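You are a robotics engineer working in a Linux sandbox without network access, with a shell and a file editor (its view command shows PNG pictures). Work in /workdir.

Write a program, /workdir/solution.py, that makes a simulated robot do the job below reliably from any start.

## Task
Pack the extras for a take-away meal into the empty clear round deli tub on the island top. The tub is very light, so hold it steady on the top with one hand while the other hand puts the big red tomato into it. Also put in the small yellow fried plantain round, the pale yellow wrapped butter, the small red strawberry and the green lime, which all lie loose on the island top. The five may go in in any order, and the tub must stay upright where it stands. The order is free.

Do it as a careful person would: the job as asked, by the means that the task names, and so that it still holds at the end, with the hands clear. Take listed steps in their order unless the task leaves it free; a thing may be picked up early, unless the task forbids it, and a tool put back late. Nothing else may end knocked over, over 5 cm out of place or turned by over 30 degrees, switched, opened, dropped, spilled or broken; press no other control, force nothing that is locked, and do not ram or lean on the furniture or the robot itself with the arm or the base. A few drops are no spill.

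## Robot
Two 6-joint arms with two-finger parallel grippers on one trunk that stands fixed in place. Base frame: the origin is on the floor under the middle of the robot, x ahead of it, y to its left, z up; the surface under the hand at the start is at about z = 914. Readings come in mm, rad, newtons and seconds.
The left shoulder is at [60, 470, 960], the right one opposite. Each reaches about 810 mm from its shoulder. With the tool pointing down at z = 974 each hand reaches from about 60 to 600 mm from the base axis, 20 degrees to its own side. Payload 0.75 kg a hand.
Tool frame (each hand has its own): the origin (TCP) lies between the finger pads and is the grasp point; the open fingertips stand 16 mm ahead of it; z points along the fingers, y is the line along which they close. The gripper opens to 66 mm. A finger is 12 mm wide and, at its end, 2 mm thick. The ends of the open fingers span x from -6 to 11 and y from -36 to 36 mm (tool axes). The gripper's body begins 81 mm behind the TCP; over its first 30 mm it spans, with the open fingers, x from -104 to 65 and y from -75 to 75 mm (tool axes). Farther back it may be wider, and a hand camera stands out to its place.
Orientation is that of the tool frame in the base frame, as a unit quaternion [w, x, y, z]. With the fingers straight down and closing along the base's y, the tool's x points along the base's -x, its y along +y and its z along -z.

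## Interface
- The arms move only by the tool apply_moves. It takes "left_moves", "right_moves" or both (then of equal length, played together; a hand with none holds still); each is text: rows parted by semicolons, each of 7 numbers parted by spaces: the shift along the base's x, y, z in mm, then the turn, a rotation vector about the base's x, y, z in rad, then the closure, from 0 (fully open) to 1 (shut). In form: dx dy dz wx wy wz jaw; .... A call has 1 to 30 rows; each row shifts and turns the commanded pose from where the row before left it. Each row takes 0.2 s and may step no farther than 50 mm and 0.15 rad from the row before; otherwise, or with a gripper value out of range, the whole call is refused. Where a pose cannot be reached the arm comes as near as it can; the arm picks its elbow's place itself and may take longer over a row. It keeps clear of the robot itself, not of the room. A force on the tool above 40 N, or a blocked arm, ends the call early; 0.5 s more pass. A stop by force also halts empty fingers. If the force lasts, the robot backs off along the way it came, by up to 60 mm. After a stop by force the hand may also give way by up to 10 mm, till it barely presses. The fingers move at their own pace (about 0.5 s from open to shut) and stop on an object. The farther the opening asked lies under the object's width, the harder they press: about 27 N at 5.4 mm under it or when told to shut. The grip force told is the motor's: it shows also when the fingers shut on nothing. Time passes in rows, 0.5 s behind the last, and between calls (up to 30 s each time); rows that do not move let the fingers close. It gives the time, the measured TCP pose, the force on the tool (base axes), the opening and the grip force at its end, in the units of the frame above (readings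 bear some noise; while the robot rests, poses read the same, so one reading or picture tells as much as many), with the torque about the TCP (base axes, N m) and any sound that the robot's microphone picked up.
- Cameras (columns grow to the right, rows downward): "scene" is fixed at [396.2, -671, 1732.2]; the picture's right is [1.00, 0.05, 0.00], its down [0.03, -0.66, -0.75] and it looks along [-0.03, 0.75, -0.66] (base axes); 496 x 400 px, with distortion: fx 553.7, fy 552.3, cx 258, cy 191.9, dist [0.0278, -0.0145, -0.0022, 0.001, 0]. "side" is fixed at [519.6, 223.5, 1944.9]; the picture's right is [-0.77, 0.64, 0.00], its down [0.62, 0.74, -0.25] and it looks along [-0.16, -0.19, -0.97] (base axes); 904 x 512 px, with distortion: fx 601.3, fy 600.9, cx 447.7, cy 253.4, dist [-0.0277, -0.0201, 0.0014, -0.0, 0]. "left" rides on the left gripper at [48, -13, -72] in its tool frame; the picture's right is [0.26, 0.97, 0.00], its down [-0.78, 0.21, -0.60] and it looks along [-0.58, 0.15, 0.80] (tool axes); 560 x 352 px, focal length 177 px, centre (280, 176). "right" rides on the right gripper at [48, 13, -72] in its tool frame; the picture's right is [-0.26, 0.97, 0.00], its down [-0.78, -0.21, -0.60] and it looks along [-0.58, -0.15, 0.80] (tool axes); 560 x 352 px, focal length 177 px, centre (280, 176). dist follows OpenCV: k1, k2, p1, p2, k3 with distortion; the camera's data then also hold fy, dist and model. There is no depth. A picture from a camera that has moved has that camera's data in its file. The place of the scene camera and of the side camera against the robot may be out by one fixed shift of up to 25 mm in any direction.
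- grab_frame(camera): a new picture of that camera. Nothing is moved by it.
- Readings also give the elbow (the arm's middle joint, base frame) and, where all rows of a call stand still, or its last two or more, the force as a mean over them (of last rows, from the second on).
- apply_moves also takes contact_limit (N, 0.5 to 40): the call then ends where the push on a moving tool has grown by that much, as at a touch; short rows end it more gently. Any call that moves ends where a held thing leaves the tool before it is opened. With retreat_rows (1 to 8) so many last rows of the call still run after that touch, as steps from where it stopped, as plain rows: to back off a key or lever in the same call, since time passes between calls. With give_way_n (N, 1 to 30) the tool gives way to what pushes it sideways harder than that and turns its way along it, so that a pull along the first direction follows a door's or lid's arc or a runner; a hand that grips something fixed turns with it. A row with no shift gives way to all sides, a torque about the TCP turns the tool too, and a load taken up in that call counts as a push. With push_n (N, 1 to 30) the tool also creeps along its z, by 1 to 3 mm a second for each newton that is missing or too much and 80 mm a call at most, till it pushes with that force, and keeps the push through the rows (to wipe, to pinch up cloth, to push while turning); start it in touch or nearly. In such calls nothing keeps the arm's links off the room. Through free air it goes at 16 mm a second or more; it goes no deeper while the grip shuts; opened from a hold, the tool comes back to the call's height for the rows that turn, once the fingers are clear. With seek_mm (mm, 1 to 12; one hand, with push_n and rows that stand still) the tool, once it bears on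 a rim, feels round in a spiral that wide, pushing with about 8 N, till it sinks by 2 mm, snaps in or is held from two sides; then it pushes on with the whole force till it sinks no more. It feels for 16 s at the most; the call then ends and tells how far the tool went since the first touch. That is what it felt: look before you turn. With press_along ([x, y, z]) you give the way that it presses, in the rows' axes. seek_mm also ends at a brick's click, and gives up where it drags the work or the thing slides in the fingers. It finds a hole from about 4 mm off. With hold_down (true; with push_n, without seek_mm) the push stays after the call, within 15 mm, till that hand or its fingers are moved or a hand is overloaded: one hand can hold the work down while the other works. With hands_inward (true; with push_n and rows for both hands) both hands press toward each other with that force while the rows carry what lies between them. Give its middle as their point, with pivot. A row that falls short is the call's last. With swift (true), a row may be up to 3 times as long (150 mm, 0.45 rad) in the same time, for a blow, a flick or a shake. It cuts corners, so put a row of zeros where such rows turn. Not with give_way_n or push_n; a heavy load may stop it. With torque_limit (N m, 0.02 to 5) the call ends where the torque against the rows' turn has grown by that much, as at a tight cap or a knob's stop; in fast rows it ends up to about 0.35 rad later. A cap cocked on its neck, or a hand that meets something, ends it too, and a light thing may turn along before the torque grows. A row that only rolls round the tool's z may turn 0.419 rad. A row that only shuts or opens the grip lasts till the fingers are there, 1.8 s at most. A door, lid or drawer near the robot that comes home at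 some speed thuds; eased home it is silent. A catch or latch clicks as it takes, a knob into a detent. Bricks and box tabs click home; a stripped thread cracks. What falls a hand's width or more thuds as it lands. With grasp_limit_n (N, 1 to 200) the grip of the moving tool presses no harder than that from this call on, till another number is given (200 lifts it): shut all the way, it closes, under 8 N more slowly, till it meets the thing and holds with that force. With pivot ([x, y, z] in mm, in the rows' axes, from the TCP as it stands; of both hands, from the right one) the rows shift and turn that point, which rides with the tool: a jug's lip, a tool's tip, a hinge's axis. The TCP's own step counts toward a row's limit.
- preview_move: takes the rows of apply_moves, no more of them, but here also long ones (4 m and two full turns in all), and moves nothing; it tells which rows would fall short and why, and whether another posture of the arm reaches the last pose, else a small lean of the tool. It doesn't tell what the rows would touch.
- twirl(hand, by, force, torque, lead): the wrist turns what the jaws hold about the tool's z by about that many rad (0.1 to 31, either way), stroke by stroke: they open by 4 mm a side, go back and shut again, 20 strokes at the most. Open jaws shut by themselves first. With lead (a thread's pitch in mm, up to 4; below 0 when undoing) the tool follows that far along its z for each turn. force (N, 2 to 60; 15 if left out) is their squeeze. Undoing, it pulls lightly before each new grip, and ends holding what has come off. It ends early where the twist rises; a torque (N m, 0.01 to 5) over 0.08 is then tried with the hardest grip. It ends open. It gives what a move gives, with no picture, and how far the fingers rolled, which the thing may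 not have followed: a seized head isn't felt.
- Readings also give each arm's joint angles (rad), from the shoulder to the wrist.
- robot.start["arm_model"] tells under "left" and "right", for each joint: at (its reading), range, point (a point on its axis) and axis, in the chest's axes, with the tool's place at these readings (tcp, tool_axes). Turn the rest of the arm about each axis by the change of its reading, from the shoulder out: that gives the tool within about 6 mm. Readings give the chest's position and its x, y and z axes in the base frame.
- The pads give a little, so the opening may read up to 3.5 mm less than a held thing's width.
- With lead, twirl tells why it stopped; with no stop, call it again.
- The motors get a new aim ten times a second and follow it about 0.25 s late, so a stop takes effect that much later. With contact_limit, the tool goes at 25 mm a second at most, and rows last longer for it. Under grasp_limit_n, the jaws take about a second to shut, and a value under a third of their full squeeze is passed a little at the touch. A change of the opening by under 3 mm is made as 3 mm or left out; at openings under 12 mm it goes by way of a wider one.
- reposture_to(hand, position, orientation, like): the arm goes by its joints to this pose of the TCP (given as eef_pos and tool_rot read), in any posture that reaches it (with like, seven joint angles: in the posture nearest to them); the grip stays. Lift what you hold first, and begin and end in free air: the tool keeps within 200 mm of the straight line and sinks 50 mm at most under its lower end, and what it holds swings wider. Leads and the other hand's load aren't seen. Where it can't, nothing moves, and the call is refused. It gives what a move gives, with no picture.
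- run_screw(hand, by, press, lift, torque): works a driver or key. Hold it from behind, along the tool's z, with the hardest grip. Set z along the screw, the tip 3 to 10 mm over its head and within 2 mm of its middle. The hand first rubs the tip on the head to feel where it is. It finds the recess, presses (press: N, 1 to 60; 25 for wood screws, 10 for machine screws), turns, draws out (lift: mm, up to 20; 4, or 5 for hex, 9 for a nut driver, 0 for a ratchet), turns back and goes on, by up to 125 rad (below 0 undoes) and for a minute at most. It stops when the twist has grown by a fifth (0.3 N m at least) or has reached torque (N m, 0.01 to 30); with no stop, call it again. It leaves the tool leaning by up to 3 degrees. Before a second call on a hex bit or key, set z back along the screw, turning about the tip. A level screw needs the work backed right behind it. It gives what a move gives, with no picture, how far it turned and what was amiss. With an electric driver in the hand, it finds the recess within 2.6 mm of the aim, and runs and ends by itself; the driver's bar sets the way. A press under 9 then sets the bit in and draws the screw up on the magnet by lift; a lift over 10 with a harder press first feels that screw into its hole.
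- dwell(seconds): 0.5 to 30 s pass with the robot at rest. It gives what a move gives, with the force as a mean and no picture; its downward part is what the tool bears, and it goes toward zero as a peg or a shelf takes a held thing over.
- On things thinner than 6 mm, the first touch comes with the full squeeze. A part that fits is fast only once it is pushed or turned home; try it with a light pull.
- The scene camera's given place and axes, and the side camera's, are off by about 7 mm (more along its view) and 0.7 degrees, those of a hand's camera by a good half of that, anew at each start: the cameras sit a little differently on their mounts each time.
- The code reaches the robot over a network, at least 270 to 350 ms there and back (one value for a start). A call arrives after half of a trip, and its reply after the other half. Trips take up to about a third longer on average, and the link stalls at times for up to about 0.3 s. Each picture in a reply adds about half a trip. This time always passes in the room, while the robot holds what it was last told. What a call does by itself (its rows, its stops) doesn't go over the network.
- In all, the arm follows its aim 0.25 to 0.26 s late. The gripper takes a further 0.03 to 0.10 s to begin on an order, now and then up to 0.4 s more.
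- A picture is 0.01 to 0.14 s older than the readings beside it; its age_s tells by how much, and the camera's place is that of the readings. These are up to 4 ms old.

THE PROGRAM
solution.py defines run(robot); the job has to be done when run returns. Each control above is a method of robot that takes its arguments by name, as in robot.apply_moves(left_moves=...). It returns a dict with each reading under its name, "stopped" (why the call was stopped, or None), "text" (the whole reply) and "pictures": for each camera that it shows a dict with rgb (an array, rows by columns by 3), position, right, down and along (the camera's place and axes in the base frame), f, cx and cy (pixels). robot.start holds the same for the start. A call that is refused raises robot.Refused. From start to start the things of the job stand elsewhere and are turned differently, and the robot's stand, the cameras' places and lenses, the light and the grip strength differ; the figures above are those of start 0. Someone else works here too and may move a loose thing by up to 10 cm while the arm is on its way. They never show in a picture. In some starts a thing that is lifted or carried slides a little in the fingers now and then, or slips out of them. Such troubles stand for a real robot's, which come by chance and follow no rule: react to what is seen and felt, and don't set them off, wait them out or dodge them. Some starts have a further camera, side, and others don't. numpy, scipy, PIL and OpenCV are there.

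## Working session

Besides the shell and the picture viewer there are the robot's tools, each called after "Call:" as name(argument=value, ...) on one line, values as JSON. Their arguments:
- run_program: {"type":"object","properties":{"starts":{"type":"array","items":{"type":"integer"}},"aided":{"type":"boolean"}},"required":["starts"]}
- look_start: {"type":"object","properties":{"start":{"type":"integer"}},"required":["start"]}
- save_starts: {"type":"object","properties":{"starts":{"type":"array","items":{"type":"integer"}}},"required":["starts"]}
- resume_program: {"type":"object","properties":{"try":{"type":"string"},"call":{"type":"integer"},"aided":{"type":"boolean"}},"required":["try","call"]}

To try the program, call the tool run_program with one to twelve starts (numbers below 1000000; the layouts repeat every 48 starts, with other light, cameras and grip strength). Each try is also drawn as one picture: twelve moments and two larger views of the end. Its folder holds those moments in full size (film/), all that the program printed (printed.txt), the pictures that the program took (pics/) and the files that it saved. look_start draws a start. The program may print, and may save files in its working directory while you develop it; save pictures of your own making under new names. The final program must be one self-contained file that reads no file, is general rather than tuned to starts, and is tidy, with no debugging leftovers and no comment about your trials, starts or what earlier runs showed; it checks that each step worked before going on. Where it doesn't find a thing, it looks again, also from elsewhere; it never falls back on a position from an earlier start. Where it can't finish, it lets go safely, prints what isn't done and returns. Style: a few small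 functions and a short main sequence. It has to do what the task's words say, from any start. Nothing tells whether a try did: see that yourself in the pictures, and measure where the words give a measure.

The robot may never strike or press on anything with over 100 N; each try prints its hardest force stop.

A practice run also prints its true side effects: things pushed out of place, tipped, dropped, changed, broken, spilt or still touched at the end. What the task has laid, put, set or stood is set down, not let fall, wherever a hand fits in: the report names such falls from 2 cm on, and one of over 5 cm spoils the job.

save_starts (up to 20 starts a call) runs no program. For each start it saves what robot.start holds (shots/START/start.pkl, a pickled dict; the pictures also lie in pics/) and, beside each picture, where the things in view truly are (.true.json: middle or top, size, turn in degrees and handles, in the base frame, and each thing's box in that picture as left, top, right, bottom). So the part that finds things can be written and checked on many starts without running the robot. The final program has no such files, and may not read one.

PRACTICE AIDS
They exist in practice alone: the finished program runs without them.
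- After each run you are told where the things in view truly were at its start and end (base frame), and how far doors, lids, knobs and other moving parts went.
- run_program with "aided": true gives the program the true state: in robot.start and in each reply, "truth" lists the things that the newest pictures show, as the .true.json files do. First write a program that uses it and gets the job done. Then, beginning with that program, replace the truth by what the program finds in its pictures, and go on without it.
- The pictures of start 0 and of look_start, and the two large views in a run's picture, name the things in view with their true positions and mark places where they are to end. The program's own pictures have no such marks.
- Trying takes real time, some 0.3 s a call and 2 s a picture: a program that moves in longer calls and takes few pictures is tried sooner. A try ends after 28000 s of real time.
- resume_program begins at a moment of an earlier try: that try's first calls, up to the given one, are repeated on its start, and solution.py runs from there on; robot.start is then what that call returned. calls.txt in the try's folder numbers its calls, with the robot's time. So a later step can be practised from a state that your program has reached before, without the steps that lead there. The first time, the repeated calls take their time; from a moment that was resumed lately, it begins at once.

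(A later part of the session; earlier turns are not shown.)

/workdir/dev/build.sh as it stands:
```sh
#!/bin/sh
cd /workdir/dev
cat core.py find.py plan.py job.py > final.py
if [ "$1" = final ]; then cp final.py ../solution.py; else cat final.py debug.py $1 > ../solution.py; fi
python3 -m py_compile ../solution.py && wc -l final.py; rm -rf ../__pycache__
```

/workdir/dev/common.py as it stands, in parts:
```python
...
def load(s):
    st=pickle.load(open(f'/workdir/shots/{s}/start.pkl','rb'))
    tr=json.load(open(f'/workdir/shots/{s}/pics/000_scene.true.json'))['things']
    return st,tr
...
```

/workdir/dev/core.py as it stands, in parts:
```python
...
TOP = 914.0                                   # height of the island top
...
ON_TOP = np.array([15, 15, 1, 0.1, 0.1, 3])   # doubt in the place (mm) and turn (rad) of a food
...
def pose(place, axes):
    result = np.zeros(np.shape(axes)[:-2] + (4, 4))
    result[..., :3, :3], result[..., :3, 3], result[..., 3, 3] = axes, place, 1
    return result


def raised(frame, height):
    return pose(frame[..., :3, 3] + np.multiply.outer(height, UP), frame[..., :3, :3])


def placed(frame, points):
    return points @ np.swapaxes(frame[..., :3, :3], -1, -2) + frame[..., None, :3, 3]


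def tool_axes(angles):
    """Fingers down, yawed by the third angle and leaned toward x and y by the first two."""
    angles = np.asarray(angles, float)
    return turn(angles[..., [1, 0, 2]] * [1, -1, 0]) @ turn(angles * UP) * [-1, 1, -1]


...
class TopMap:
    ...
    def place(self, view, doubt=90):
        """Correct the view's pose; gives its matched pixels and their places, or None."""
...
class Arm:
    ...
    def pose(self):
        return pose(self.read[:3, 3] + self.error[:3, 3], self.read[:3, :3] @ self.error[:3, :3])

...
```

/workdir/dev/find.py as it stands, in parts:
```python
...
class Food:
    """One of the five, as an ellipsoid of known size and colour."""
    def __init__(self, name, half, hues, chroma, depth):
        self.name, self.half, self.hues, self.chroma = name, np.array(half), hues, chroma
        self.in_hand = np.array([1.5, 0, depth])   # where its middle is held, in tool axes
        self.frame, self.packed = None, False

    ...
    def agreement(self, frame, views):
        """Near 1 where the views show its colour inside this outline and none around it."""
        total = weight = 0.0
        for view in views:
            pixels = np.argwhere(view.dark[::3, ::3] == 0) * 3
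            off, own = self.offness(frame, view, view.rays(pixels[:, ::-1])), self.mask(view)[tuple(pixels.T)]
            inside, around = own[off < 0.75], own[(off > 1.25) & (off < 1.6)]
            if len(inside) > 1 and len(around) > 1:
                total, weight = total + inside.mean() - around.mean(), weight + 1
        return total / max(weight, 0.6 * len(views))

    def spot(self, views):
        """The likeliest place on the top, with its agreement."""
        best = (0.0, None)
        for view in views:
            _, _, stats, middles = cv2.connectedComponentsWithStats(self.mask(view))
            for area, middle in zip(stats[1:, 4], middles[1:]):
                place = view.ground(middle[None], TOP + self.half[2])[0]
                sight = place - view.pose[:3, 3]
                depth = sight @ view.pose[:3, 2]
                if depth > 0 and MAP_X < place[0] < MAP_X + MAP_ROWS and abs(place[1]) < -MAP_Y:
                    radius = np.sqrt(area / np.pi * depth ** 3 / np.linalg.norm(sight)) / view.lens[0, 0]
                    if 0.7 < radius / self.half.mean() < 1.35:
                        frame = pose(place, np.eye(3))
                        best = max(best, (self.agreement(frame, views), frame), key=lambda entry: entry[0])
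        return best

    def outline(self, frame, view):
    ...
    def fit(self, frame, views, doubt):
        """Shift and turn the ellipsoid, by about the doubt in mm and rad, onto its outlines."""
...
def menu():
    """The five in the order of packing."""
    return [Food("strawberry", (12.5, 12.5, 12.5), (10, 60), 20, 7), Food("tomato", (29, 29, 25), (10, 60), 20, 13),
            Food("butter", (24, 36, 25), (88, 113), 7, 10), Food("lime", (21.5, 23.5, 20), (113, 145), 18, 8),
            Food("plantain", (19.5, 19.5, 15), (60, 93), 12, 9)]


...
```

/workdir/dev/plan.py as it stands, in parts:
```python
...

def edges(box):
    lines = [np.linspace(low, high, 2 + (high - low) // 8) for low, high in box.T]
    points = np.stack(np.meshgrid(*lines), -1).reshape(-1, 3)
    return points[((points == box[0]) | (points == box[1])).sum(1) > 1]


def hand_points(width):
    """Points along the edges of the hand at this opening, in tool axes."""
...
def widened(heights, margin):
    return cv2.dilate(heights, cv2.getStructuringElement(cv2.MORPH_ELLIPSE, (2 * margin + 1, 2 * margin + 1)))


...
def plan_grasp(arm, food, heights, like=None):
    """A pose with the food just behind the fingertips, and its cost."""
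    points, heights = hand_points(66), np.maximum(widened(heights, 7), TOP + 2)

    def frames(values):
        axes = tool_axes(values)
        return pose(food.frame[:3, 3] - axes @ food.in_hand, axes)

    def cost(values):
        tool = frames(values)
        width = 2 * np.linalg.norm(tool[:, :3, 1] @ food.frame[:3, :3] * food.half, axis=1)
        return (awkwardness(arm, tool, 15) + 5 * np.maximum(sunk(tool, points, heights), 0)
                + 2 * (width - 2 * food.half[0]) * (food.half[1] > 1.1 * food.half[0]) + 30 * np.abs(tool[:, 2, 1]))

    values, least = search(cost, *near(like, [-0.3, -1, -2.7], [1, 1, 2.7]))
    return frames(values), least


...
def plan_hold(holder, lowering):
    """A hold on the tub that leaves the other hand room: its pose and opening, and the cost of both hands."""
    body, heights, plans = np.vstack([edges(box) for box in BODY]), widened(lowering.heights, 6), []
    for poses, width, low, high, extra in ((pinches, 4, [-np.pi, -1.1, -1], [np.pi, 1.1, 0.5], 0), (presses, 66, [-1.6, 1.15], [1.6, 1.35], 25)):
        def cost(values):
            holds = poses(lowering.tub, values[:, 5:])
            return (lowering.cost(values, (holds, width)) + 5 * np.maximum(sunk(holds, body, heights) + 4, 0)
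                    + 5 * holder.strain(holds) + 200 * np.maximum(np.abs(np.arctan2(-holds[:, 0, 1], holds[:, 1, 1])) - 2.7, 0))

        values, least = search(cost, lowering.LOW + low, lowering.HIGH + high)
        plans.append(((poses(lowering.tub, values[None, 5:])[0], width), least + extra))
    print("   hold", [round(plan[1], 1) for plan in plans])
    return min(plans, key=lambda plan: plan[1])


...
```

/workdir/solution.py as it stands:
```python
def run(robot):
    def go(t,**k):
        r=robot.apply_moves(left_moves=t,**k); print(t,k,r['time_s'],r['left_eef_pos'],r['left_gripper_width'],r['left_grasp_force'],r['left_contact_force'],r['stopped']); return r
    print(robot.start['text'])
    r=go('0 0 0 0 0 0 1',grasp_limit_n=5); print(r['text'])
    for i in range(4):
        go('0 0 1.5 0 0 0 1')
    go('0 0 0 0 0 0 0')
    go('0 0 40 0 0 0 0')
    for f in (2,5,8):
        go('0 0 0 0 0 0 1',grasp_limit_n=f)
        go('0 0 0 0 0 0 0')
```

```bash
cd /workdir; cat dev/job.py; cat dev/debug.py; cat dev/lg.py
```

```text
# ---------------------------------------------------------------- the job

class Job:
    """What is known of the top, and the steps of packing."""

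    def __init__(self, robot):
        self.robot = robot
        self.arms = [Arm(robot, "left"), Arm(robot, "right")]
        self.foods = menu()
        self.tub = self.top = self.scene_pose = None
        self.steadied = False

    def other(self, arm):
        return self.arms[arm is self.arms[0]]

    def heights(self, without=None):
        loads = [without] + [arm.load for arm in self.arms]
        return relief(self.tub, [food for food in self.foods if food.frame is not None and food not in loads])

    # looking

    def scene(self):
        view = View(self.robot.grab_frame(camera="scene")["pictures"]["scene"])
        view.pose = self.scene_pose
        return view

    def look(self, arm):
        view = arm.snap()
        if self.top.place(view, 50):
            arm.trust(view)
        return view

    def tour(self, top, shift=0):
        """Pictures from above the top by both hands, each with its matches and its place as read."""
        shots = []
        for arm in self.arms:
            for x, y, z, lean in ((300, 120, 1130, 0.45), (400, 160, 1110, 0.5), (330, 340, 1130, 0.4)):
                arm.move(pose([x + shift, (y - shift) * arm.outward, z], tool_axes([lean, -0.1 * arm.outward, -0.2 * arm.outward])))
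                view = arm.snap()
                matches = top.place(view)
                if matches:
                    arm.trust(view)
                    shots.append((view, matches, (arm.read @ arm.mount)[:3, 3]))
            self.park(arm)
        if len(shots) < 2:
            raise Setback("the cameras do not show the island top")
        return zip(*shots)

    def survey(self):
        scene, rough = View(self.robot.start["pictures"]["scene"]), TopMap()
        rough.add(scene)
        views, matches, places = self.tour(rough)
        adjust(scene, views, matches, places)
        self.scene_pose, self.top = scene.pose, TopMap()
        views = [scene, *views]
        for view in views:
            self.top.add(view)
        self.top.bare = rough.bare
        for arm in self.arms:
            arm.error[:3, 3] = 0
        self.find_all(views)

    def find_all(self, views):
        self.find_tub(views)
        for food in self.foods:
            if not food.packed:
                agreement, frame = food.spot(views)
                food.frame = food.fit(frame, views, ON_TOP) if agreement > 0.5 else None

    def find_tub(self, views):
        """Follow the tub; gives how far it has moved."""
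        evidence = sum(tub_evidence(view, self.top) for view in views)
        x, y = np.ogrid[MAP_X:MAP_X + MAP_ROWS, MAP_Y:MAP_Y + MAP_COLS]
        if self.tub is not None:
            away = np.hypot(x - self.tub[0], y - self.tub[1])
            evidence = evidence - np.interp(away, [0, 4, 12, 120, 130], [0, 1, 4, 4, 50]) * np.sqrt(len(views))
        before, self.tub = self.tub, np.unravel_index(evidence.argmax(), evidence.shape) + np.array([MAP_X, MAP_Y], float)
        shift = self.tub - (self.tub if before is None else before)
        for food in self.foods:
            if food.packed:
                food.frame[:2, 3] += shift
        return np.linalg.norm(shift)

    def follow(self, food, views):
        """Find a loose food again; gives how far it has moved."""
        before, (agreement, frame) = food.frame, food.spot(views)
        if agreement < max(0.5, food.agreement(before, views) + 0.15):
            frame = before
        food.frame = food.fit(pose([*frame[:2, 3], TOP + food.half[2]], before[:3, :3]), views, ON_TOP)
        if food.agreement(food.frame, views) < 0.4:
            raise Setback(f"the {food.name} is not where it was")
        return np.linalg.norm(food.frame[:3, 3] - before[:3, 3])

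    # moving

    def clear(self, arm, frames, margin):
        """The height of the TCP from which the hand and its load clear all things at these poses."""
        points = np.vstack([hand_points(arm.width)] + ([skin(arm.load, arm.grip)] if arm.load else []))
        return (frames[..., 2, 3] + sunk(frames, points, widened(self.heights(), margin))).max() + margin

    def travel(self, arm, target):
        level = self.clear(arm, np.array([arm.pose, *arm.path(arm.pose, target, 15)]), 15)
        arm.move(*(raised(frame, max(level - frame[2, 3], 0)) for frame in (arm.pose, target)))

    def park(self, arm):
        place = pose([290, 420 * arm.outward, 1130], tool_axes([0.3, 0, 0]))
        if np.linalg.norm(arm.pose[:3, 3] - place[:3, 3]) > 20:
            arm.move(raised(arm.pose, max(1080 - arm.pose[2, 3], 0)), place, pace=45)

    def lower(self, arm, target):
        arm.move(raised(target, 22), pace=20)
        arm.move(target, pace=8)

    def let_go(self, arm):
        if arm.load:
            arm.load.frame, arm.load = arm.pose @ arm.grip, None
        arm.open_to(arm.width + 6)
        arm.move(raised(arm.pose, 30), pace=10)
        arm.move(raised(arm.pose, 45))
        arm.open_to(66)

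    # steps

    def pick(self, arm, food):
        self.park(self.other(arm))
        for _ in range(4):
            grasp, cost = plan_grasp(arm, food, self.heights(food))
            if cost > HOPELESS:
                raise Setback(f"the {food.name} is out of reach")
            self.travel(arm, raised(grasp, 60))
            if self.follow(food, [self.look(arm), self.scene()]) < 12:
                break
        self.lower(arm, plan_grasp(arm, food, self.heights(food), grasp)[0])
        arm.open_to(0)
        arm.load, arm.grip = food, np.linalg.inv(arm.pose) @ food.frame
        arm.grip[1, 3] = 0
        self.check_grip(arm)
        arm.move(raised(arm.pose, 30), pace=12)
        self.check_grip(arm)

    def check_grip(self, arm):
        if not 0.6 < arm.width / (2 * arm.load.half[0]) < 1.35:
            raise Setback(f"the {arm.load.name} is not in the hand")

    def set_down(self, arm):
        place = plan_handover(arm, self.other(arm), self.heights(), self.top.bare)
        self.travel(arm, raised(place, 25))
        self.look(arm)
        self.lower(arm, place)
        self.let_go(arm)

    def lowering(self, arm, food):
        grip = arm.grip if arm.load else pose(food.in_hand, tool_axes([0, 0, np.pi / 2]))
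        return Lowering(arm, food, grip, self.tub, self.heights(food))

    def steady(self, holder, arm):
        """Take hold of the tub, out of the other hand's way; gives the hold."""
        self.travel(arm, pose([self.tub[0] - 80, self.tub[1] + 230 * arm.outward, 1000], tool_axes([0.15, -0.15 * arm.outward, 0])))
        for _ in range(3):
            before, (hold, width), cost = self.tub, *plan_hold(holder, self.lowering(arm, arm.load))
            if cost > HOPELESS + 60:
                raise Setback("the other hand can't hold the tub")
            holder.open_to(max(width, 30))
            self.travel(holder, raised(hold, 45))
            if self.find_tub([self.look(holder), self.scene()]) < 10:
                break
        hold[:2, 3] += self.tub - before
        if width < 66:
            self.lower(holder, hold)
            holder.open_to(0)
        else:
            self.lower(holder, raised(hold, 3))
            holder.send([np.zeros(6)] * 10, push_n=2, press_along=[0, 0, -1], hold_down=True)
        return holder.pose, width

    def put_in(self, arm, hold=None):
        food = arm.load
        for _ in range(3):
            release, cost = self.lowering(arm, food).best(hold)
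            self.travel(arm, raised(release, self.clear(arm, release, 15) - release[2, 3]))
            views = [self.look(arm)]
            if hold or self.find_tub(views + [self.scene()]) < 10:
                break
        self.check_grip(arm)
        self.lower(arm, self.lowering(arm, food).best(hold, release)[0])
        self.let_go(arm)

    def check_packed(self, arm, food):
        axes = arm.within_reach(pose([*self.tub, 1080], tool_axes([0.2, -0.15 * arm.outward, -0.5 * arm.outward])))[:3, :3]
        self.travel(arm, pose(np.r_[self.tub, RIM] - axes @ (arm.mount[:3, 3] + [-25, 0, 160]), axes))
        views = [self.look(arm), self.scene()]
        food.packed = True
        self.find_tub(views)
        for inside in self.foods:
            if inside is food or inside.packed and inside.name != "strawberry":
                inside.frame = inside.fit(inside.frame, views, IN_TUB)
        food.packed = food.agreement(food.frame, views) > 0.3 and np.linalg.norm(food.frame[:2, 3] - self.tub) < RIM_RADIUS - 8
        if not food.packed:
            raise Setback(f"the {food.name} did not stay in the tub")

    def pack(self, food):
        reaches = {arm: plan_grasp(arm, food, self.heights(food))[1] < HOPELESS for arm in self.arms}
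        arm = min(self.arms, key=lambda arm: self.lowering(arm, food).best()[1] + 8 * (not reaches[arm]))
        partner = self.other(arm)
        if not reaches[arm]:
            self.pick(partner, food)
            self.set_down(partner)
        self.pick(arm, food)
        if food.name == "tomato":
            self.put_in(arm, self.steady(partner, arm))
            self.park(arm)
            partner.open_to(max(partner.width, 20))
            self.let_go(partner)
            self.check_packed(partner, food)
        else:
            self.put_in(arm)
            self.check_packed(arm, food)


def run(robot):
    job = Job(robot)
    job.survey()
    for food in job.foods:
        job.pack(food)
    for arm in job.arms:
        job.park(arm)


# ================================================================ development only
import pickle as _pickle, time as _time, traceback as _tb, functools as _ft
np.set_printoptions(precision=1, suppress=True, linewidth=220)
_T, _LOG, _S = {}, [], dict(calls=0, t=0, job=None)


class _Robot:
    def __init__(s, robot):
        s._r = robot; s.start = robot.start; s.Refused = robot.Refused; s._note(robot.start)

    def _note(s, reply):
        for t in reply.get("truth") or []:
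            for key in ("deli tub", "tomato", "strawberry", "butter", "lime", "plantain"):
                if key in t["name"]: _T[key] = t
        _S["t"] = reply.get("time_s", _S["t"])

    def __getattr__(s, name):
        def call(**k):
            _S["calls"] += 1
            reply = getattr(s._r, name)(**k); s._note(reply)
            if reply.get("stopped"): _say("STOPPED", reply["stopped"])
            for line in reply.get("text", "").split("\n"):
                if any(w in line.lower() for w in ("short", "sound", "thud", "heard", "itself")): _say("TEXT", line[:200])
            return reply
        return call


def _say(*a): print("[%3d %3.0fs]" % (_S["calls"], _S["t"]), *a, flush=True)


def _state(job):
    tub = np.array(_T["deli tub"]["centre"][:2]) if _T else None
    if job.tub is None: return
    out = "tub %s" % job.tub + ("" if tub is None else " err %s tilt %s" % (job.tub - tub, _T["deli tub"]["tilt"]))
    for f in job.foods:
        if f.frame is None: out += " | %s None" % f.name[:4]; continue
        out += " | %s " % f.name[:4]
        if f.packed: out += "IN%s" % np.round(f.frame[:3, 3] - [*job.tub, TOP])
        if f.name in _T:
            c = np.array(_T[f.name]["centre"])
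            out += ("true%s" % (c - [*tub, TOP])) if f.packed else "e%s" % np.round(f.frame[:3, 3] - c)
        elif not f.packed: out += "%s" % np.round(f.frame[:3, 3])
    _say(out)


def _wrap(cls, name, before=None, after=None):
    plain = getattr(cls, name)

    @_ft.wraps(plain)
    def call(*a, **k):
        if before: before(*a, **k)
        result = plain(*a, **k)
        if after: after(result, *a, **k)
        return result
    setattr(cls, name, call)


def _names(a): return [getattr(x, "side", None) or getattr(x, "name", "") for x in a]


def _keep(view, tag):
    job = _S["job"]
    _LOG.append(dict(tag=tag, call=_S["calls"], rgb=cv2.imencode(".png", view.rgb)[1], lens=view.lens, view=view, truth=dict(_T),
                     hands=[(a.pose, a.width, a.load and a.load.name, a.grip, a.mount) for a in job.arms] if job else None,
                     foods={f.name: (None if f.frame is None else f.frame.copy(), f.packed) for f in job.foods} if job else None,
                     tub=job and job.tub))


def _settle():
    for entry in _LOG:
        if "view" in entry: entry["pose"] = entry.pop("view").pose


_wrap(Job, "__init__", after=lambda r, job, robot: _S.update(job=job))
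for _n in ("pack", "pick", "set_down", "steady", "put_in", "check_packed", "recover"):
    if hasattr(Job, _n): _wrap(Job, _n, before=lambda job, *a, n=_n, **k: (_settle(), _say("==" if n in ("pack", "recover") else "--", n, *_names(a))))
for _n in ("find_all", "check_packed"):
    _wrap(Job, _n, after=lambda r, job, *a: _state(job))
_wrap(Job, "scene", after=lambda v, job: _keep(v, "scene"))
_wrap(Arm, "snap", after=lambda v, arm: _keep(v, arm.side))
_wrap(Job, "survey", before=lambda job: _keep(View(job.robot.start["pictures"]["scene"]), "first"),
      after=lambda r, job: _S.update(top=(np.float16(job.top.grey), np.float16(job.top.weight), job.top.bare, job.scene_pose)))
_wrap(TopMap, "place", after=lambda r, top, view, *a: None if r else _say("NOT PLACED"))
_wrap(Arm, "trust", before=lambda arm, view: _S.update(e=arm.error),
      after=lambda r, arm, view: _say("   look", arm.side, "jump", arm.error[:3, 3] - _S["e"][:3, 3], np.degrees(turn_of(_S["e"][:3, :3].T @ arm.error[:3, :3]))))
_wrap(Job, "lower", after=lambda r, job, arm, target, *a, **k: _say("   lowered", arm.side, target[:3, 3] - [*job.tub, TOP], "ang", np.degrees(tool_angles(target[:3, :3])).round(), "err", arm.pose[:3, 3] - target[:3, 3], np.degrees(turn_of(arm.pose[:3, :3] @ target[:3, :3].T)), "F", arm.reply[arm.side + "_contact_force"],
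      *(["load", (arm.pose @ arm.grip)[:3, 3] - [*job.tub, TOP], "true", np.array(_T[arm.load.name]["centre"]) - [*_T["deli tub"]["centre"][:2], TOP] if _T else ""] if arm.load else [])))
_wrap(Arm, "open_to", after=lambda r, arm, w: w < 66 and _say("   jaw", arm.side, "%.1f" % w, "->", arm.width, arm.reply[arm.side + "_grasp_force"]))
_wrap(Job, "follow", after=lambda r, job, f, views: _say("   follow", f.name, "moved %.1f agree %.2f" % (r, f.agreement(f.frame, views)), f.frame[:3, 3] - (_T[f.name]["centre"] if _T else 0)))
_wrap(Job, "find_tub", after=lambda r, job, views: _say("   tub moved %.1f" % r, job.tub - (_T["deli tub"]["centre"][:2] if _T else 0), "tilt", _T and _T["deli tub"]["tilt"],
      ["%.1f/%.1f" % (e[tuple(np.int32(job.tub - [MAP_X, MAP_Y]))], e.max()) for e in _S.pop("ev")]))
_plain_evidence = tub_evidence


def tub_evidence(*a):
    e = _plain_evidence(*a); _S.setdefault("ev", []).append(e); return e


_plain_run = run


def run(robot):
    t0 = _time.time()
    try:
        _plain_run(_Robot(robot))
    except Exception:
        print(_tb.format_exc())
    _settle()
    _say("end; cpu %.0f real %.0f" % (_time.process_time(), _time.time() - t0))
    _pickle.dump((_LOG, _S.get("top")), open("log.pkl", "wb"))
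exec(open('/workdir/dev/core.py').read()+open('/workdir/dev/find.py').read()+open('/workdir/dev/plan.py').read())
import pickle,time,glob,sys
np.set_printoptions(precision=1,suppress=True,linewidth=200)
def loadlog(run):
    d=glob.glob(f'/workdir/runs/{run}*')[0]
    log,(grey,weight,bare,sp)=pickle.load(open(d+'/log.pkl','rb'))
    top=TopMap(); top.grey,top.weight,top.bare=np.float32(grey),np.float32(weight),bare; top.known=np.float32(top.weight>0)
    top.veins=(blurred(top.grey,top.known,1.2)-blurred(top.grey,top.known,6))*top.known
    for e in log:
        if e['tag']=='first': e['pose']=sp
    return log,top
def mk(e):
    K,P=e['lens'],e['pose']
    return View(dict(rgb=cv2.imdecode(e['rgb'],1),f=K[0,0],fy=K[1,1],cx=K[0,2]+.5,cy=K[1,2]+.5,position=P[:3,3],right=P[:3,0],down=P[:3,1],along=P[:3,2]))
def montage(ims,nc,name='/tmp/m.png'):
    H=max(i.shape[0] for i in ims); W=max(i.shape[1] for i in ims)
    ims=[np.pad(i,((0,H-i.shape[0]),(0,W-i.shape[1]),(0,0))) for i in ims]
    while len(ims)%nc: ims.append(ims[0]*0)
    cv2.imwrite(name,np.vstack([np.hstack(ims[i:i+nc]) for i in range(0,len(ims),nc)])[:,:,::-1])
```

```bash
cd /workdir; ls runs; ls runs/009*; cat runs/009*/printed.txt; cat dev/p2.py; cat dev/common.py; cat head.txt | head -30
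```

```text
004_start0
005_start0
006_start8
007_start15
008_start2
009_start2
010_start2
calls.txt
film
film.png
log.pkl
pics
printed.txt
solution.py
[  2   2s]    look left jump [-22.1   1.8   3.7] [-2.3 -0.3 -1.3]
[  4   6s]    look left jump [ 2.1  1.7 -2. ] [0.1 1.2 0.4]
[  6   9s]    look left jump [-6.8  3.1  1. ] [ 0.2  1.  -0.2]
[  9  14s]    look right jump [-24.4   0.4   2.9] [ 0.2 -1.7 -0.6]
[ 11  17s]    look right jump [ 3.9  1.5 -0.2] [0.1 0.3 0. ]
[ 13  21s]    look right jump [-0.8 -6.3  0.5] [0.5 0.4 0.1]
[ 14  24s]    tub moved 0.0 [-2.  1.] tilt 0 ['7.3/7.9', '3.4/9.1', '3.4/3.5', '10.6/10.6', '5.6/5.7', '5.1/5.7', '5.9/7.9']
[ 14  24s] tub [442.  73.] err [-2.  1.] tilt 0 | stra e[-0.  0. -1.] | toma e[-1. -0.  1.] | butt e[-2. -1. -8.] | lime e[-2. -0.  1.] | plan e[ 421. -347.   -0.]
[ 14  24s] == pack strawberry
[ 14  24s] -- pick right strawberry
[ 17  35s]    look right jump [ 0.1  2.6 -0.1] [ 0.   0.4 -0.1]
[ 18  35s]    follow strawberry moved 0.9 agree 0.94 [-1.   0.1 -1.4]
[ 20  40s]    lowered right [ 101.7 -221.8   18.7] ang [ 6.  1. 11.] err [-0.4  0.3  0.5] [0.4 0.1 0.1] F [31.5, 21.3, 4.1]
[ 21  43s]    jaw right 0.0 -> 25.1 3.2
[ 22  45s] -- set_down right
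[ 24  48s]    look right jump [-1.5 -0.6 -0.7] [-0.1 -0.5  0.3]
[ 26  51s]    lowered right [-88.  -60.2  22.6] ang [ 6.  3. 20.] err [-1.9  1.3 -2.8] [0.  0.2 0.5] F [16.9, 28.4, 4.5] load [-90.1 -58.8  11.7] true [-90. -57.  14.]
[ 27  52s]    jaw right 31.1 -> 31.0 0.1
[ 30  58s] -- pick left strawberry
[ 33  66s]    look left jump [1.7 1.2 0.1] [ 0.2 -2.5 -0.4]
[ 34  66s]    follow strawberry moved 0.5 agree 1.00 [-1.7 -0.7 -1.5]
[ 36  70s]    lowered left [-88.1 -58.6  18.4] ang [-1. -0.  5.] err [-0.7  1.1 -0.8] [-0.3  0.3  0.1] F [11.9, -18.8, 13.8]
[ 37  76s]    jaw left 0.0 -> 60.5 2.8
Traceback (most recent call last):
  File "solution.py", line 985, in run
    _plain_run(_Robot(robot))
    ~~~~~~~~~~^^^^^^^^^^^^^^^
  File "solution.py", line 876, in run
    job.pack(food)
    ~~~~~~~~^^^^^^
  File "solution.py", line 932, in call
    result = plain(*a, **k)
  File "solution.py", line 860, in pack
    self.pick(arm, food)
    ~~~~~~~~~^^^^^^^^^^^
  File "solution.py", line 932, in call
    result = plain(*a, **k)
  File "solution.py", line 789, in pick
    self.check_grip(arm)
    ~~~~~~~~~~~~~~~^^^^^
  File "solution.py", line 795, in check_grip
    raise Setback(f"the {arm.load.name} is not in the hand")
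<run_path>.Setback: the strawberry is not in the hand

[ 37  76s] end; cpu 14 real 132
exec(open('p1.py').read().split("if __name__")[0])
arms,foods,tub=setup(8)
a=arms[1]
for name,z in (('strawberry',6),('tomato',6),('tomato',12)):
  f=[f for f in foods if f.name==name][0]
  for D in (560,600,640,680,720):
    tub=a.shoulder[:2]+D*np.array([.66,.75])
    H=relief(tub,[])
    low=Lowering(a,f,pose([1.5,0,z],np.eye(3)),tub,H)
    t0=time.time(); tool,gap,c=low.best(); dt=time.time()-t0
    V=np.random.uniform(low.LOW,low.HIGH,(40,2000,5)); C=np.concatenate([low.cost(v) for v in V]); v=np.vstack(V)[C.argmin()]
    print(name,D,'%.1f gap %.1f %.1fs'%(c,gap,dt),tool_angles(tool[:3,:3]),(tool@low.grip)[:3,3]-[*tub,TOP],'brute %.1f'%C.min(),v)
import pickle, json, numpy as np, cv2, os, glob
def load(s):
    st=pickle.load(open(f'/workdir/shots/{s}/start.pkl','rb'))
    tr=json.load(open(f'/workdir/shots/{s}/pics/000_scene.true.json'))['things']
    return st,tr
def starts():
    return sorted(int(os.path.basename(d)) for d in glob.glob('/workdir/shots/*'))
```

```bash
cd /workdir/dev; cat > q1.py <<'EOF'
from common import *
import collections
rows=collections.defaultdict(list)
for s in range(48):
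    st,tr=load(s)
    for t in tr:
        c=t.get('centre') or t.get('top')
        rows[t['name']].append((s,*c,*t.get('size',[0,0,0])))
for k,v in rows.items():
    v=np.array(v,float)
    d=np.minimum(np.hypot(v[:,1]-60,v[:,2]-470),np.hypot(v[:,1]-60,v[:,2]+470))
    print('%-40s n=%2d x %4.0f..%4.0f y %4.0f..%4.0f z %4.0f d %4.0f..%4.0f size %s'%(k,len(v),v[:,1].min(),v[:,1].max(),v[:,2].min(),v[:,2].max(),np.median(v[:,3]),d.min(),d.max(),np.median(v[:,4:],0)))
EOF
python3 q1.py; cat m.py | head -40; cat p1.py
```

```text
empty deli tub                           n=48 x  395.. 586 y  -65.. 263 z  953 d  485.. 683 size [112. 112.  78.]
tomato                                   n=48 x  272.. 518 y   14.. 409 z  938 d  303.. 549 size [60. 58. 51.]
fried plantain round                     n=48 x  266.. 526 y -190.. 242 z  928 d  307.. 607 size [38. 38. 28.]
wrapped butter                           n=48 x  279.. 510 y -318..  34 z  945 d  314.. 630 size [75. 50. 62.]
hulled strawberry                        n=48 x  377.. 701 y -418..  67 z  927 d  417.. 713 size [27. 27. 27.]
lime                                     n=48 x  285.. 524 y -381..-118 z  933 d  267.. 557 size [45. 53. 45.]
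lid                                      n=34 x  548.. 733 y -525..-343 z 1072 d  488.. 677 size [71.5 71.5 13. ]
yogurt tub                               n=13 x  548.. 648 y -525..-375 z  974 d  488.. 588 size [ 98.  98. 119.]
empty blue sachet                        n=12 x  460.. 560 y -715..-565 z  925 d  411.. 537 size [85. 70. 22.]
vacuum flask lid                         n=11 x  634.. 684 y -608..-458 z 1071 d  574.. 639 size [86. 93. 30.]
folded salmon slice                      n=41 x  391.. 523 y -841..-671 z  981 d  419.. 576 size [53. 48. 20.]
oil bottle                               n= 7 x  633.. 683 y -443..-393 z 1016 d  578.. 628 size [ 60.  60. 204.]
vacuum flask                             n= 8 x  635.. 685 y -605..-505 z  989 d  576.. 639 size [116. 116. 150.]
kitchen scale tare button                n=19 x  594.. 644 y  255.. 455 z  933 d  534.. 607 size [0. 0. 0.]
kitchen timer start button               n= 8 x  566.. 616 y  631.. 731 z  948 d  548.. 579 size [0. 0. 0.]
lunch box drawer                         n= 7 x  423.. 473 y -165..  85 z  768 d  474.. 545 size [0. 0. 0.]
kitchen timer dial                       n=12 x  580.. 630 y  618.. 718 z  954 d  541.. 603 size [0. 0. 0.]
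kitchen timer                            n= 3 x  590.. 590 y  610.. 710 z  929 d  548.. 582 size [85. 85. 30.]
cucumber chunk                           n= 1 x  498.. 498 y -743..-743 z  935 d  516.. 516 size [34. 30. 22.]
from common import *
import sys
cam=sys.argv[1]; ss=[int(a) for a in sys.argv[3:]]; nc=int(sys.argv[2])
ims=[]
for s in ss:
    st,tr=load(s)
    if cam not in st['pictures']: continue
    im=st['pictures'][cam]['rgb'][:,:,::-1].copy()
    cv2.putText(im,str(s),(5,20),0,0.7,(255,0,255),2); ims.append(im)
while len(ims)%nc: ims.append(ims[0]*0)
cv2.imwrite('/tmp/m.png',np.vstack([np.hstack(ims[i:i+nc]) for i in range(0,len(ims),nc)]))
exec(open('core.py').read()+open('find.py').read()+open('plan.py').read())
from common import load
import sys,time
np.set_printoptions(precision=2,suppress=True,linewidth=200)
class R: pass
def setup(s):
    st,tr=load(s); r=R(); r.start=st
    arms=[Arm(r,'left'),Arm(r,'right')]
    foods=menu()
    import json,glob
    T={}
    for fn in glob.glob(f'/workdir/shots/{s}/pics/*.true.json'):
        for t in json.load(open(fn))['things']: T[t['name']]=t
    for f in foods:
        t=[t for n,t in T.items() if f.name in n][0]
        f.frame=pose([*t['centre'][:2],TOP+f.half[2]],turn(np.radians(t['yaw']+90)*UP))
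    return arms,foods,np.array(T['empty deli tub']['centre'][:2])
if __name__=='__main__':
  for s in map(int,sys.argv[1:]):
    arms,foods,tub=setup(s)
    print('start',s,[int(np.linalg.norm(tub-a.shoulder[:2])) for a in arms])
    f=foods[1]; H=relief(tub,foods[2:])
    for a in arms:
        if np.linalg.norm(tub-a.shoulder[:2])>700: continue
        low=Lowering(a,f,pose(f.in_hand,np.eye(3)),tub,H); b=arms[a is arms[0]]
        hold,c=plan_hold(b,low); tool,c2=low.best(hold)
        print('  ',a.side,'free %.1f held %.1f'%(low.best()[1],c2),hold[1],tool_angles(hold[0][:3,:3]),hold[0][:3,3]-[*tub,TOP],'strain',b.strain(hold[0][None]),'put',tool_angles(tool[:3,:3]),(tool@low.grip)[:3,3]-[*tub,TOP])
```

```bash
cd /workdir/dev; python3 - <<'EOF'
import re
s=open('find.py').read()
s=s.replace('''            if len(inside) > 1 and len(around) > 1:
                total, weight = total + inside.mean() - around.mean(), weight + 1
        return total / max(weight, 0.6 * len(views))

    def spot(self, views):
        """The likeliest place on the top, with its agreement."""
        best = (0.0, None)
''','''            if len(inside) > 1 and len(around) > 1:
                share = min(np.sqrt(len(inside) / 20), 1)
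                total, weight = total + share * (inside.mean() - around.mean()), weight + share
        return total / (weight + 0.1 * len(views))

    def spot(self, views, around):
        """The likeliest frame on the top, the nearer to this place the better, or None."""
        best, found = 0.35, None
''')
s=s.replace('''                        best = max(best, (self.agreement(frame, views), frame), key=lambda entry: entry[0])
        return best
''','''                        score = self.agreement(frame, views) - np.linalg.norm(place[:2] - around) / 2000
                        if score > best:
                            best, found = score, frame
        return found
''')
s=s.replace('self.frame, self.packed = None, False','self.frame, self.packed, self.setbacks = None, False, 0')
s=s.replace('(10, 60), 20, 7), Food("tomato"','(10, 60), 20, 8), Food("tomato"')
open('find.py','w').write(s)

s=open('plan.py').read()
s=s.replace('''    points, heights = hand_points(66), np.maximum(widened(heights, 7), TOP + 2)

    def frames(values):
        axes = tool_axes(values)
        return pose(food.frame[:3, 3] - axes @ food.in_hand, axes)
''','''    points, heights = hand_points(66), widened(heights, 7)

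    def frames(values):
        axes = tool_axes(values)
        tool = pose(food.frame[:3, 3] - axes @ food.in_hand, axes)
        return raised(tool, np.maximum(TOP + 5 - placed(tool, TIPS)[..., 2].min(-1), 0))
''')
s=s.replace('''

def edges(box):''','''TIPS = np.array([[x, y, 16] for x in (-4, 7) for y in (-35, 35)])


def edges(box):''',1).replace('-18]]])\n\nTIPS','-18]]])\nTIPS').replace('-18]]])TIPS','-18]]])\nTIPS')
s=s.replace('''    print("   hold", [round(plan[1], 1) for plan in plans])\n''','''    print("   hold", [round(plan[1], 1) for plan in plans])  # DEBUG\n''')
open('plan.py','w').write(s)

s=open('job.py').read()
s=s.replace("((300, 120, 1130, 0.45), (400, 160, 1110, 0.5), (330, 340, 1130, 0.4))","((270, 120, 1120, 0.15), (420, 160, 1110, 0.4), (290, 340, 1120, 0.15))")
s=s.replace('''                agreement, frame = food.spot(views)
                food.frame = food.fit(frame, views, ON_TOP) if agreement > 0.5 else None
''','''                frame = food.spot(views, self.tub)
                food.frame = None if frame is None else food.fit(frame, views, ON_TOP)
''')
s=s.replace('''        before, (agreement, frame) = food.frame, food.spot(views)
        if agreement < max(0.5, food.agreement(before, views) + 0.15):
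            frame = before
''','''        before, frame = food.frame, food.spot(views, food.frame[:2, 3])
        if frame is None or food.agreement(frame, views) < food.agreement(before, views) + 0.15:
            frame = before
''')
open('job.py','w').write(s)
EOF
grep -n "TIPS" plan.py; sed -n 1,12p plan.py; ./build.sh
```

```text
8:TIPS = np.array([[x, y, 16] for x in (-4, 7) for y in (-35, 35)])
90:        return raised(tool, np.maximum(TOP + 5 - placed(tool, TIPS)[..., 2].min(-1), 0))


# ---------------------------------------------------------------- planning

BODY = np.array([[[-30, -75, -98], [30, 75, -68]], [[-30, -30, -240], [30, 30, -98]],
                 [[-104, -30, -131], [-30, 30, -90]], [[30, -35, -88], [65, 35, -62]]])   # boxes in tool axes
FINGER = np.array([[[-9, 0, 1], [11, 9, 16]], [[-16, 0, -18], [16, 17, 1]], [[-27, 0, -68], [28, 25, -18]]])
TIPS = np.array([[x, y, 16] for x in (-4, 7) for y in (-35, 35)])


def edges(box):
    lines = [np.linspace(low, high, 2 + (high - low) // 8) for low, high in box.T]
883 final.py
```

Call:
run_program(starts=[2], aided=true)

```text
start 2: the program ran to its end; ended at 105 s after 50 calls; force stops 0; side effects: tub was pushed out of place; tub is still touched; picture: runs/011_start2/film.png
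truly, at the start (base frame, mm): empty deli tub middle [444.0, 72.0, 953.0], turned 37.0 degrees; tomato middle [374.0, 337.0, 938.0], turned -173.0 degrees; fried plantain round middle [292.0, 125.0, 928.0], turned 158.0 degrees; wrapped butter middle [343.0, -70.0, 945.0], turned -46.0 degrees; hulled strawberry middle [544.0, -149.0, 927.0], turned 125.0 degrees; lime middle [465.0, -211.0, 933.0], turned 51.0 degrees; lid middle [633.0, -343.0, 1113.0], turned -170.0 degrees; lunch box drawer middle [423.0, 85.0, 768.0], slid to 0.0 (shut 0.0, open 298.0); lid middle [548.0, -425.0, 1032.0], turned 180.0 degrees
truly, at the end (base frame, mm): empty deli tub middle [461.0, 80.0, 1108.0], turned -23.0 degrees; tomato middle [374.0, 337.0, 938.0], turned -173.0 degrees; fried plantain round middle [292.0, 125.0, 928.0], turned 158.0 degrees; wrapped butter middle [343.0, -70.0, 945.0], turned -46.0 degrees; hulled strawberry middle [448.0, 85.0, 1075.0], turned 88.0 degrees; lime middle [465.0, -211.0, 933.0], turned 51.0 degrees; lid middle [548.0, -425.0, 1032.0], turned 180.0 degrees; yogurt tub middle [548.0, -425.0, 974.0], turned 180.0 degrees; empty blue sachet middle [460.0, -615.0, 925.0], turned -150.0 degrees; lid middle [633.0, -343.0, 1113.0], turned -170.0 degrees; vacuum flask lid middle [633.0, -508.0, 1071.0], turned 155.0 degrees; oil bottle middle [633.0, -343.0, 1016.0], turned -170.0 degrees; folded salmon slice middle [467.0, -721.0, 981.0], turned 85.0 degrees; folded salmon slice middle [411.0, -748.0, 979.0], turned 163.0 degrees; vacuum flask middle [635.0, -505.0, 989.0], turned 155.0 degrees; folded salmon slice middle [422.0, -752.0, 956.0], turned 127.0 degrees
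truly, parts that move: lunch box drawer slides from 0 (shut) to 298 (open) mm: 0 at the start, 0 to 0 on the way, 0 at the end; kitchen scale tare button slides from 0 (shut) to 2 (open) mm: -0 at the start, -0 to -0 on the way, -0 at the end; probe thermometer on button slides from 0 (shut) to 3 (open) mm: -0 at the start, -0 to -0 on the way, -0 at the end; cutlery top drawer slides from 0 (shut) to 298 (open) mm: 0 at the start, 0 to 0 on the way, 0 at the end
4.8', '3.0/3.1', '1.9/4.1', '0.3/3.1', '4.1/4.7', '4.7/4.9']
[ 14  24s] tub [443.  73.] err [-1.  1.] tilt 0 | stra e[-0.  1. -2.] | toma e[-1.  1.  1.] | butt e[-1.  0. -8.] | lime e[-2. -0.  1.] | plan e[-2. -1.  1.]
[ 14  24s] == pack strawberry
[ 14  24s] -- pick right strawberry
[ 17  34s]    look right jump [ 1.4  2.5 -0.2] [-0.3 -0.2  0.2]
[ 18  34s]    follow strawberry moved 0.9 agree 0.80 [-0.8  0.6 -1.1]
[ 20  39s]    lowered right [ 100.7 -221.4   21.7] ang [ 7. -0. -0.] err [ 0.4 -1.6 -4.1] [-0.2  0.3  0. ] F [15.2, 9.9, -0.4]
[ 21  43s]    jaw right 0.0 -> 25.1 3.3
[ 22  45s] -- set_down right
[ 24  48s]    look right jump [-3.2 -0.3 -0.4] [-0.5 -0.3  0. ]
[ 26  52s]    lowered right [-124.9  -34.3   20.3] ang [ 7. -0.  0.] err [-0.2  0.9 -2.1] [-0.4  0.3  0.1] F [14.5, 32.2, 6.9] load [-125.7  -33.4   12.4] true [-123.  -32.   14.]
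[ 27  53s]    jaw right 31.1 -> 31.0 0.1
[ 30  58s] -- pick left strawberry
[ 33  66s]    look left jump [2.1 1.5 0.1] [ 0.  -2.2  0.5]
[ 34  66s]    follow strawberry moved 1.9 agree 0.89 [-2.2 -1.2 -1.5]
[ 36  70s]    lowered left [-122.6  -34.2   21.1] ang [-1. -0.  0.] err [-1.1  1.6 -1.1] [-0.1  0.2 -0.2] F [3.1, -4.7, 5.7]
[ 37  74s]    jaw left 0.0 -> 25.1 2.5
[ 38  76s] -- put_in left
[ 40  79s]    look left jump [-1.9  0.7 -2.3] [ 0.6 -0.8 -0.5]
[ 41  79s]    tub moved 1.4 [-2.  0.] tilt 0 ['6.4/6.4', '3.0/4.6']
[ 43  85s]    lowered left [-16.9 -11.8  24.8] ang [-15. -11.  35.] err [ 0.6 -0.  -3.8] [ 0.2  0.  -0.1] F [10.2, -10.1, 7.8] load [-18.2 -13.2  14.5] true [-20. -14.  18.]
[ 44  91s]    jaw left 31.3 -> 27.1 0.0
[ 47  99s] -- check_packed left strawberry
[ 49 103s]    look left jump [-0.3  0.7  1.3] [-0.5  2.6  0. ]
[ 50 103s]    tub moved 3.0 [-16.  -8.] tilt 31 ['3.5/4.4', '2.4/6.9']
Traceback (most recent call last):
  File "solution.py", line 990, in run
    _plain_run(_Robot(robot))
    ~~~~~~~~~~^^^^^^^^^^^^^^^
  File "solution.py", line 881, in run
    job.pack(food)
    ~~~~~~~~^^^^^^
  File "solution.py", line 937, in call
    result = plain(*a, **k)
  File "solution.py", line 874, in pack
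    self.check_packed(arm, food)
    ~~~~~~~~~~~~~~~~~^^^^^^^^^^^
  File "solution.py", line 937, in call
    result = plain(*a, **k)
  File "solution.py", line 937, in call
    result = plain(*a, **k)
  File "solution.py", line 856, in check_packed
    raise Setback(f"the {food.name} did not stay in the tub")
<run_path>.Setback: the strawberry did not stay in the tub

[ 50 103s] end; cpu 18 real 188
```

View /workdir/runs/011_start2/film.png

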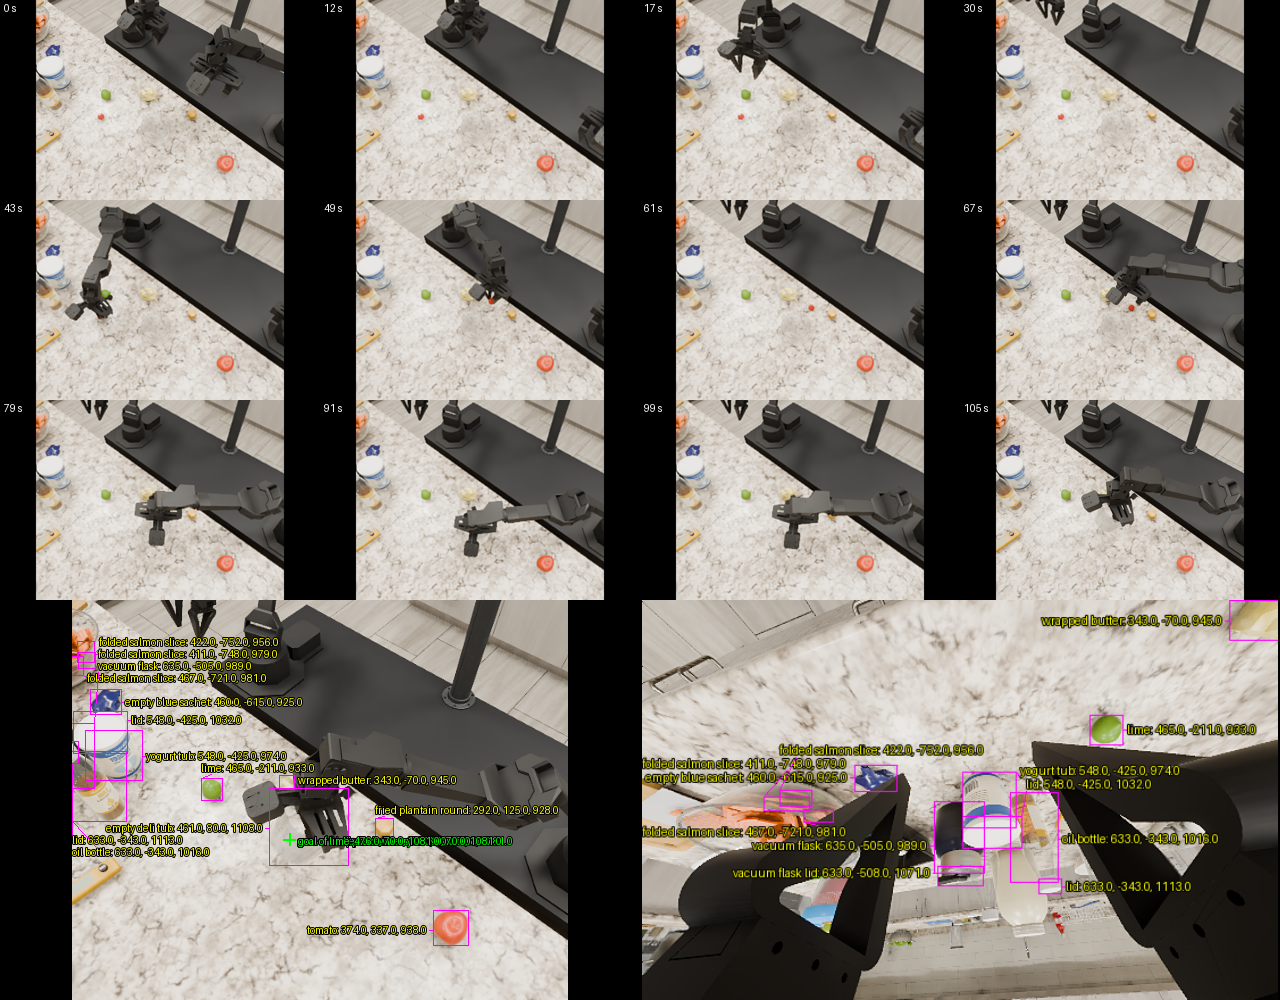

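```bash
cd /workdir/runs/011_start2; ls film pics | head -50; tail -14 calls.txt | cut -c1-400
```

```text
film:
00_0s.png
01_12s.png
02_17s.png
03_30s.png
04_43s.png
05_49s.png
06_61s.png
07_67s.png
08_79s.png
09_91s.png
10_99s.png
11_105s.png

pics:
000_left.json
000_left.png
000_right.json
000_right.png
000_scene.json
000_scene.png
000_side.json
000_side.png
002_left.json
002_left.png
005_left.json
005_left.png
007_left.json
007_left.png
011_right.json
011_right.png
014_right.json
014_right.png
016_right.json
016_right.png
022_right.json
022_right.png
023_scene.json
023_scene.png
030_right.json
030_right.png
042_left.json
042_left.png
043_scene.json
043_scene.png
050_left.json
050_left.png
052_scene.json
052_scene.png
062_left.json
37 74.1 s apply_moves
38 75.6 s apply_moves
39 79.0 s apply_moves
40 79.3 s grab_frame
41 80.4 s grab_frame
42 83.2 s apply_moves
43 84.8 s apply_moves
44 90.6 s apply_moves
45 92.3 s apply_moves
46 93.6 s apply_moves
47 99.4 s apply_moves
48 103.2 s apply_moves
49 103.7 s grab_frame
50 105.0 s grab_frame
```

```bash
cd /workdir/runs/011_start2; ls pics | tail -14; python3 - <<'EOF'
import cv2,numpy as np,glob
fs=sorted(glob.glob('pics/*.png'))[-4:]
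print(fs)
ims=[cv2.imread(f) for f in fs]+[cv2.imread('film/09_91s.png'),cv2.imread('film/10_99s.png')]
print([i.shape for i in ims])
a=cv2.resize(ims[2],None,fx=2,fy=2,interpolation=cv2.INTER_CUBIC)
cv2.imwrite('/tmp/a.png',a)
c=[cv2.resize(i[140:340,150:380],None,fx=2.6,fy=2.6,interpolation=cv2.INTER_CUBIC) for i in (ims[4],ims[5])]
cv2.imwrite('/tmp/b.png',np.hstack(c))
cv2.imwrite('/tmp/c.png',cv2.resize(ims[3],None,fx=2,fy=2,interpolation=cv2.INTER_CUBIC))
EOF
```

```text
030_right.json
030_right.png
042_left.json
042_left.png
043_scene.json
043_scene.png
050_left.json
050_left.png
052_scene.json
052_scene.png
062_left.json
062_left.png
063_scene.json
063_scene.png
['pics/050_left.png', 'pics/052_scene.png', 'pics/062_left.png', 'pics/063_scene.png']
[(352, 560, 3), (400, 496, 3), (352, 560, 3), (400, 496, 3), (400, 640, 3), (400, 640, 3)]
```

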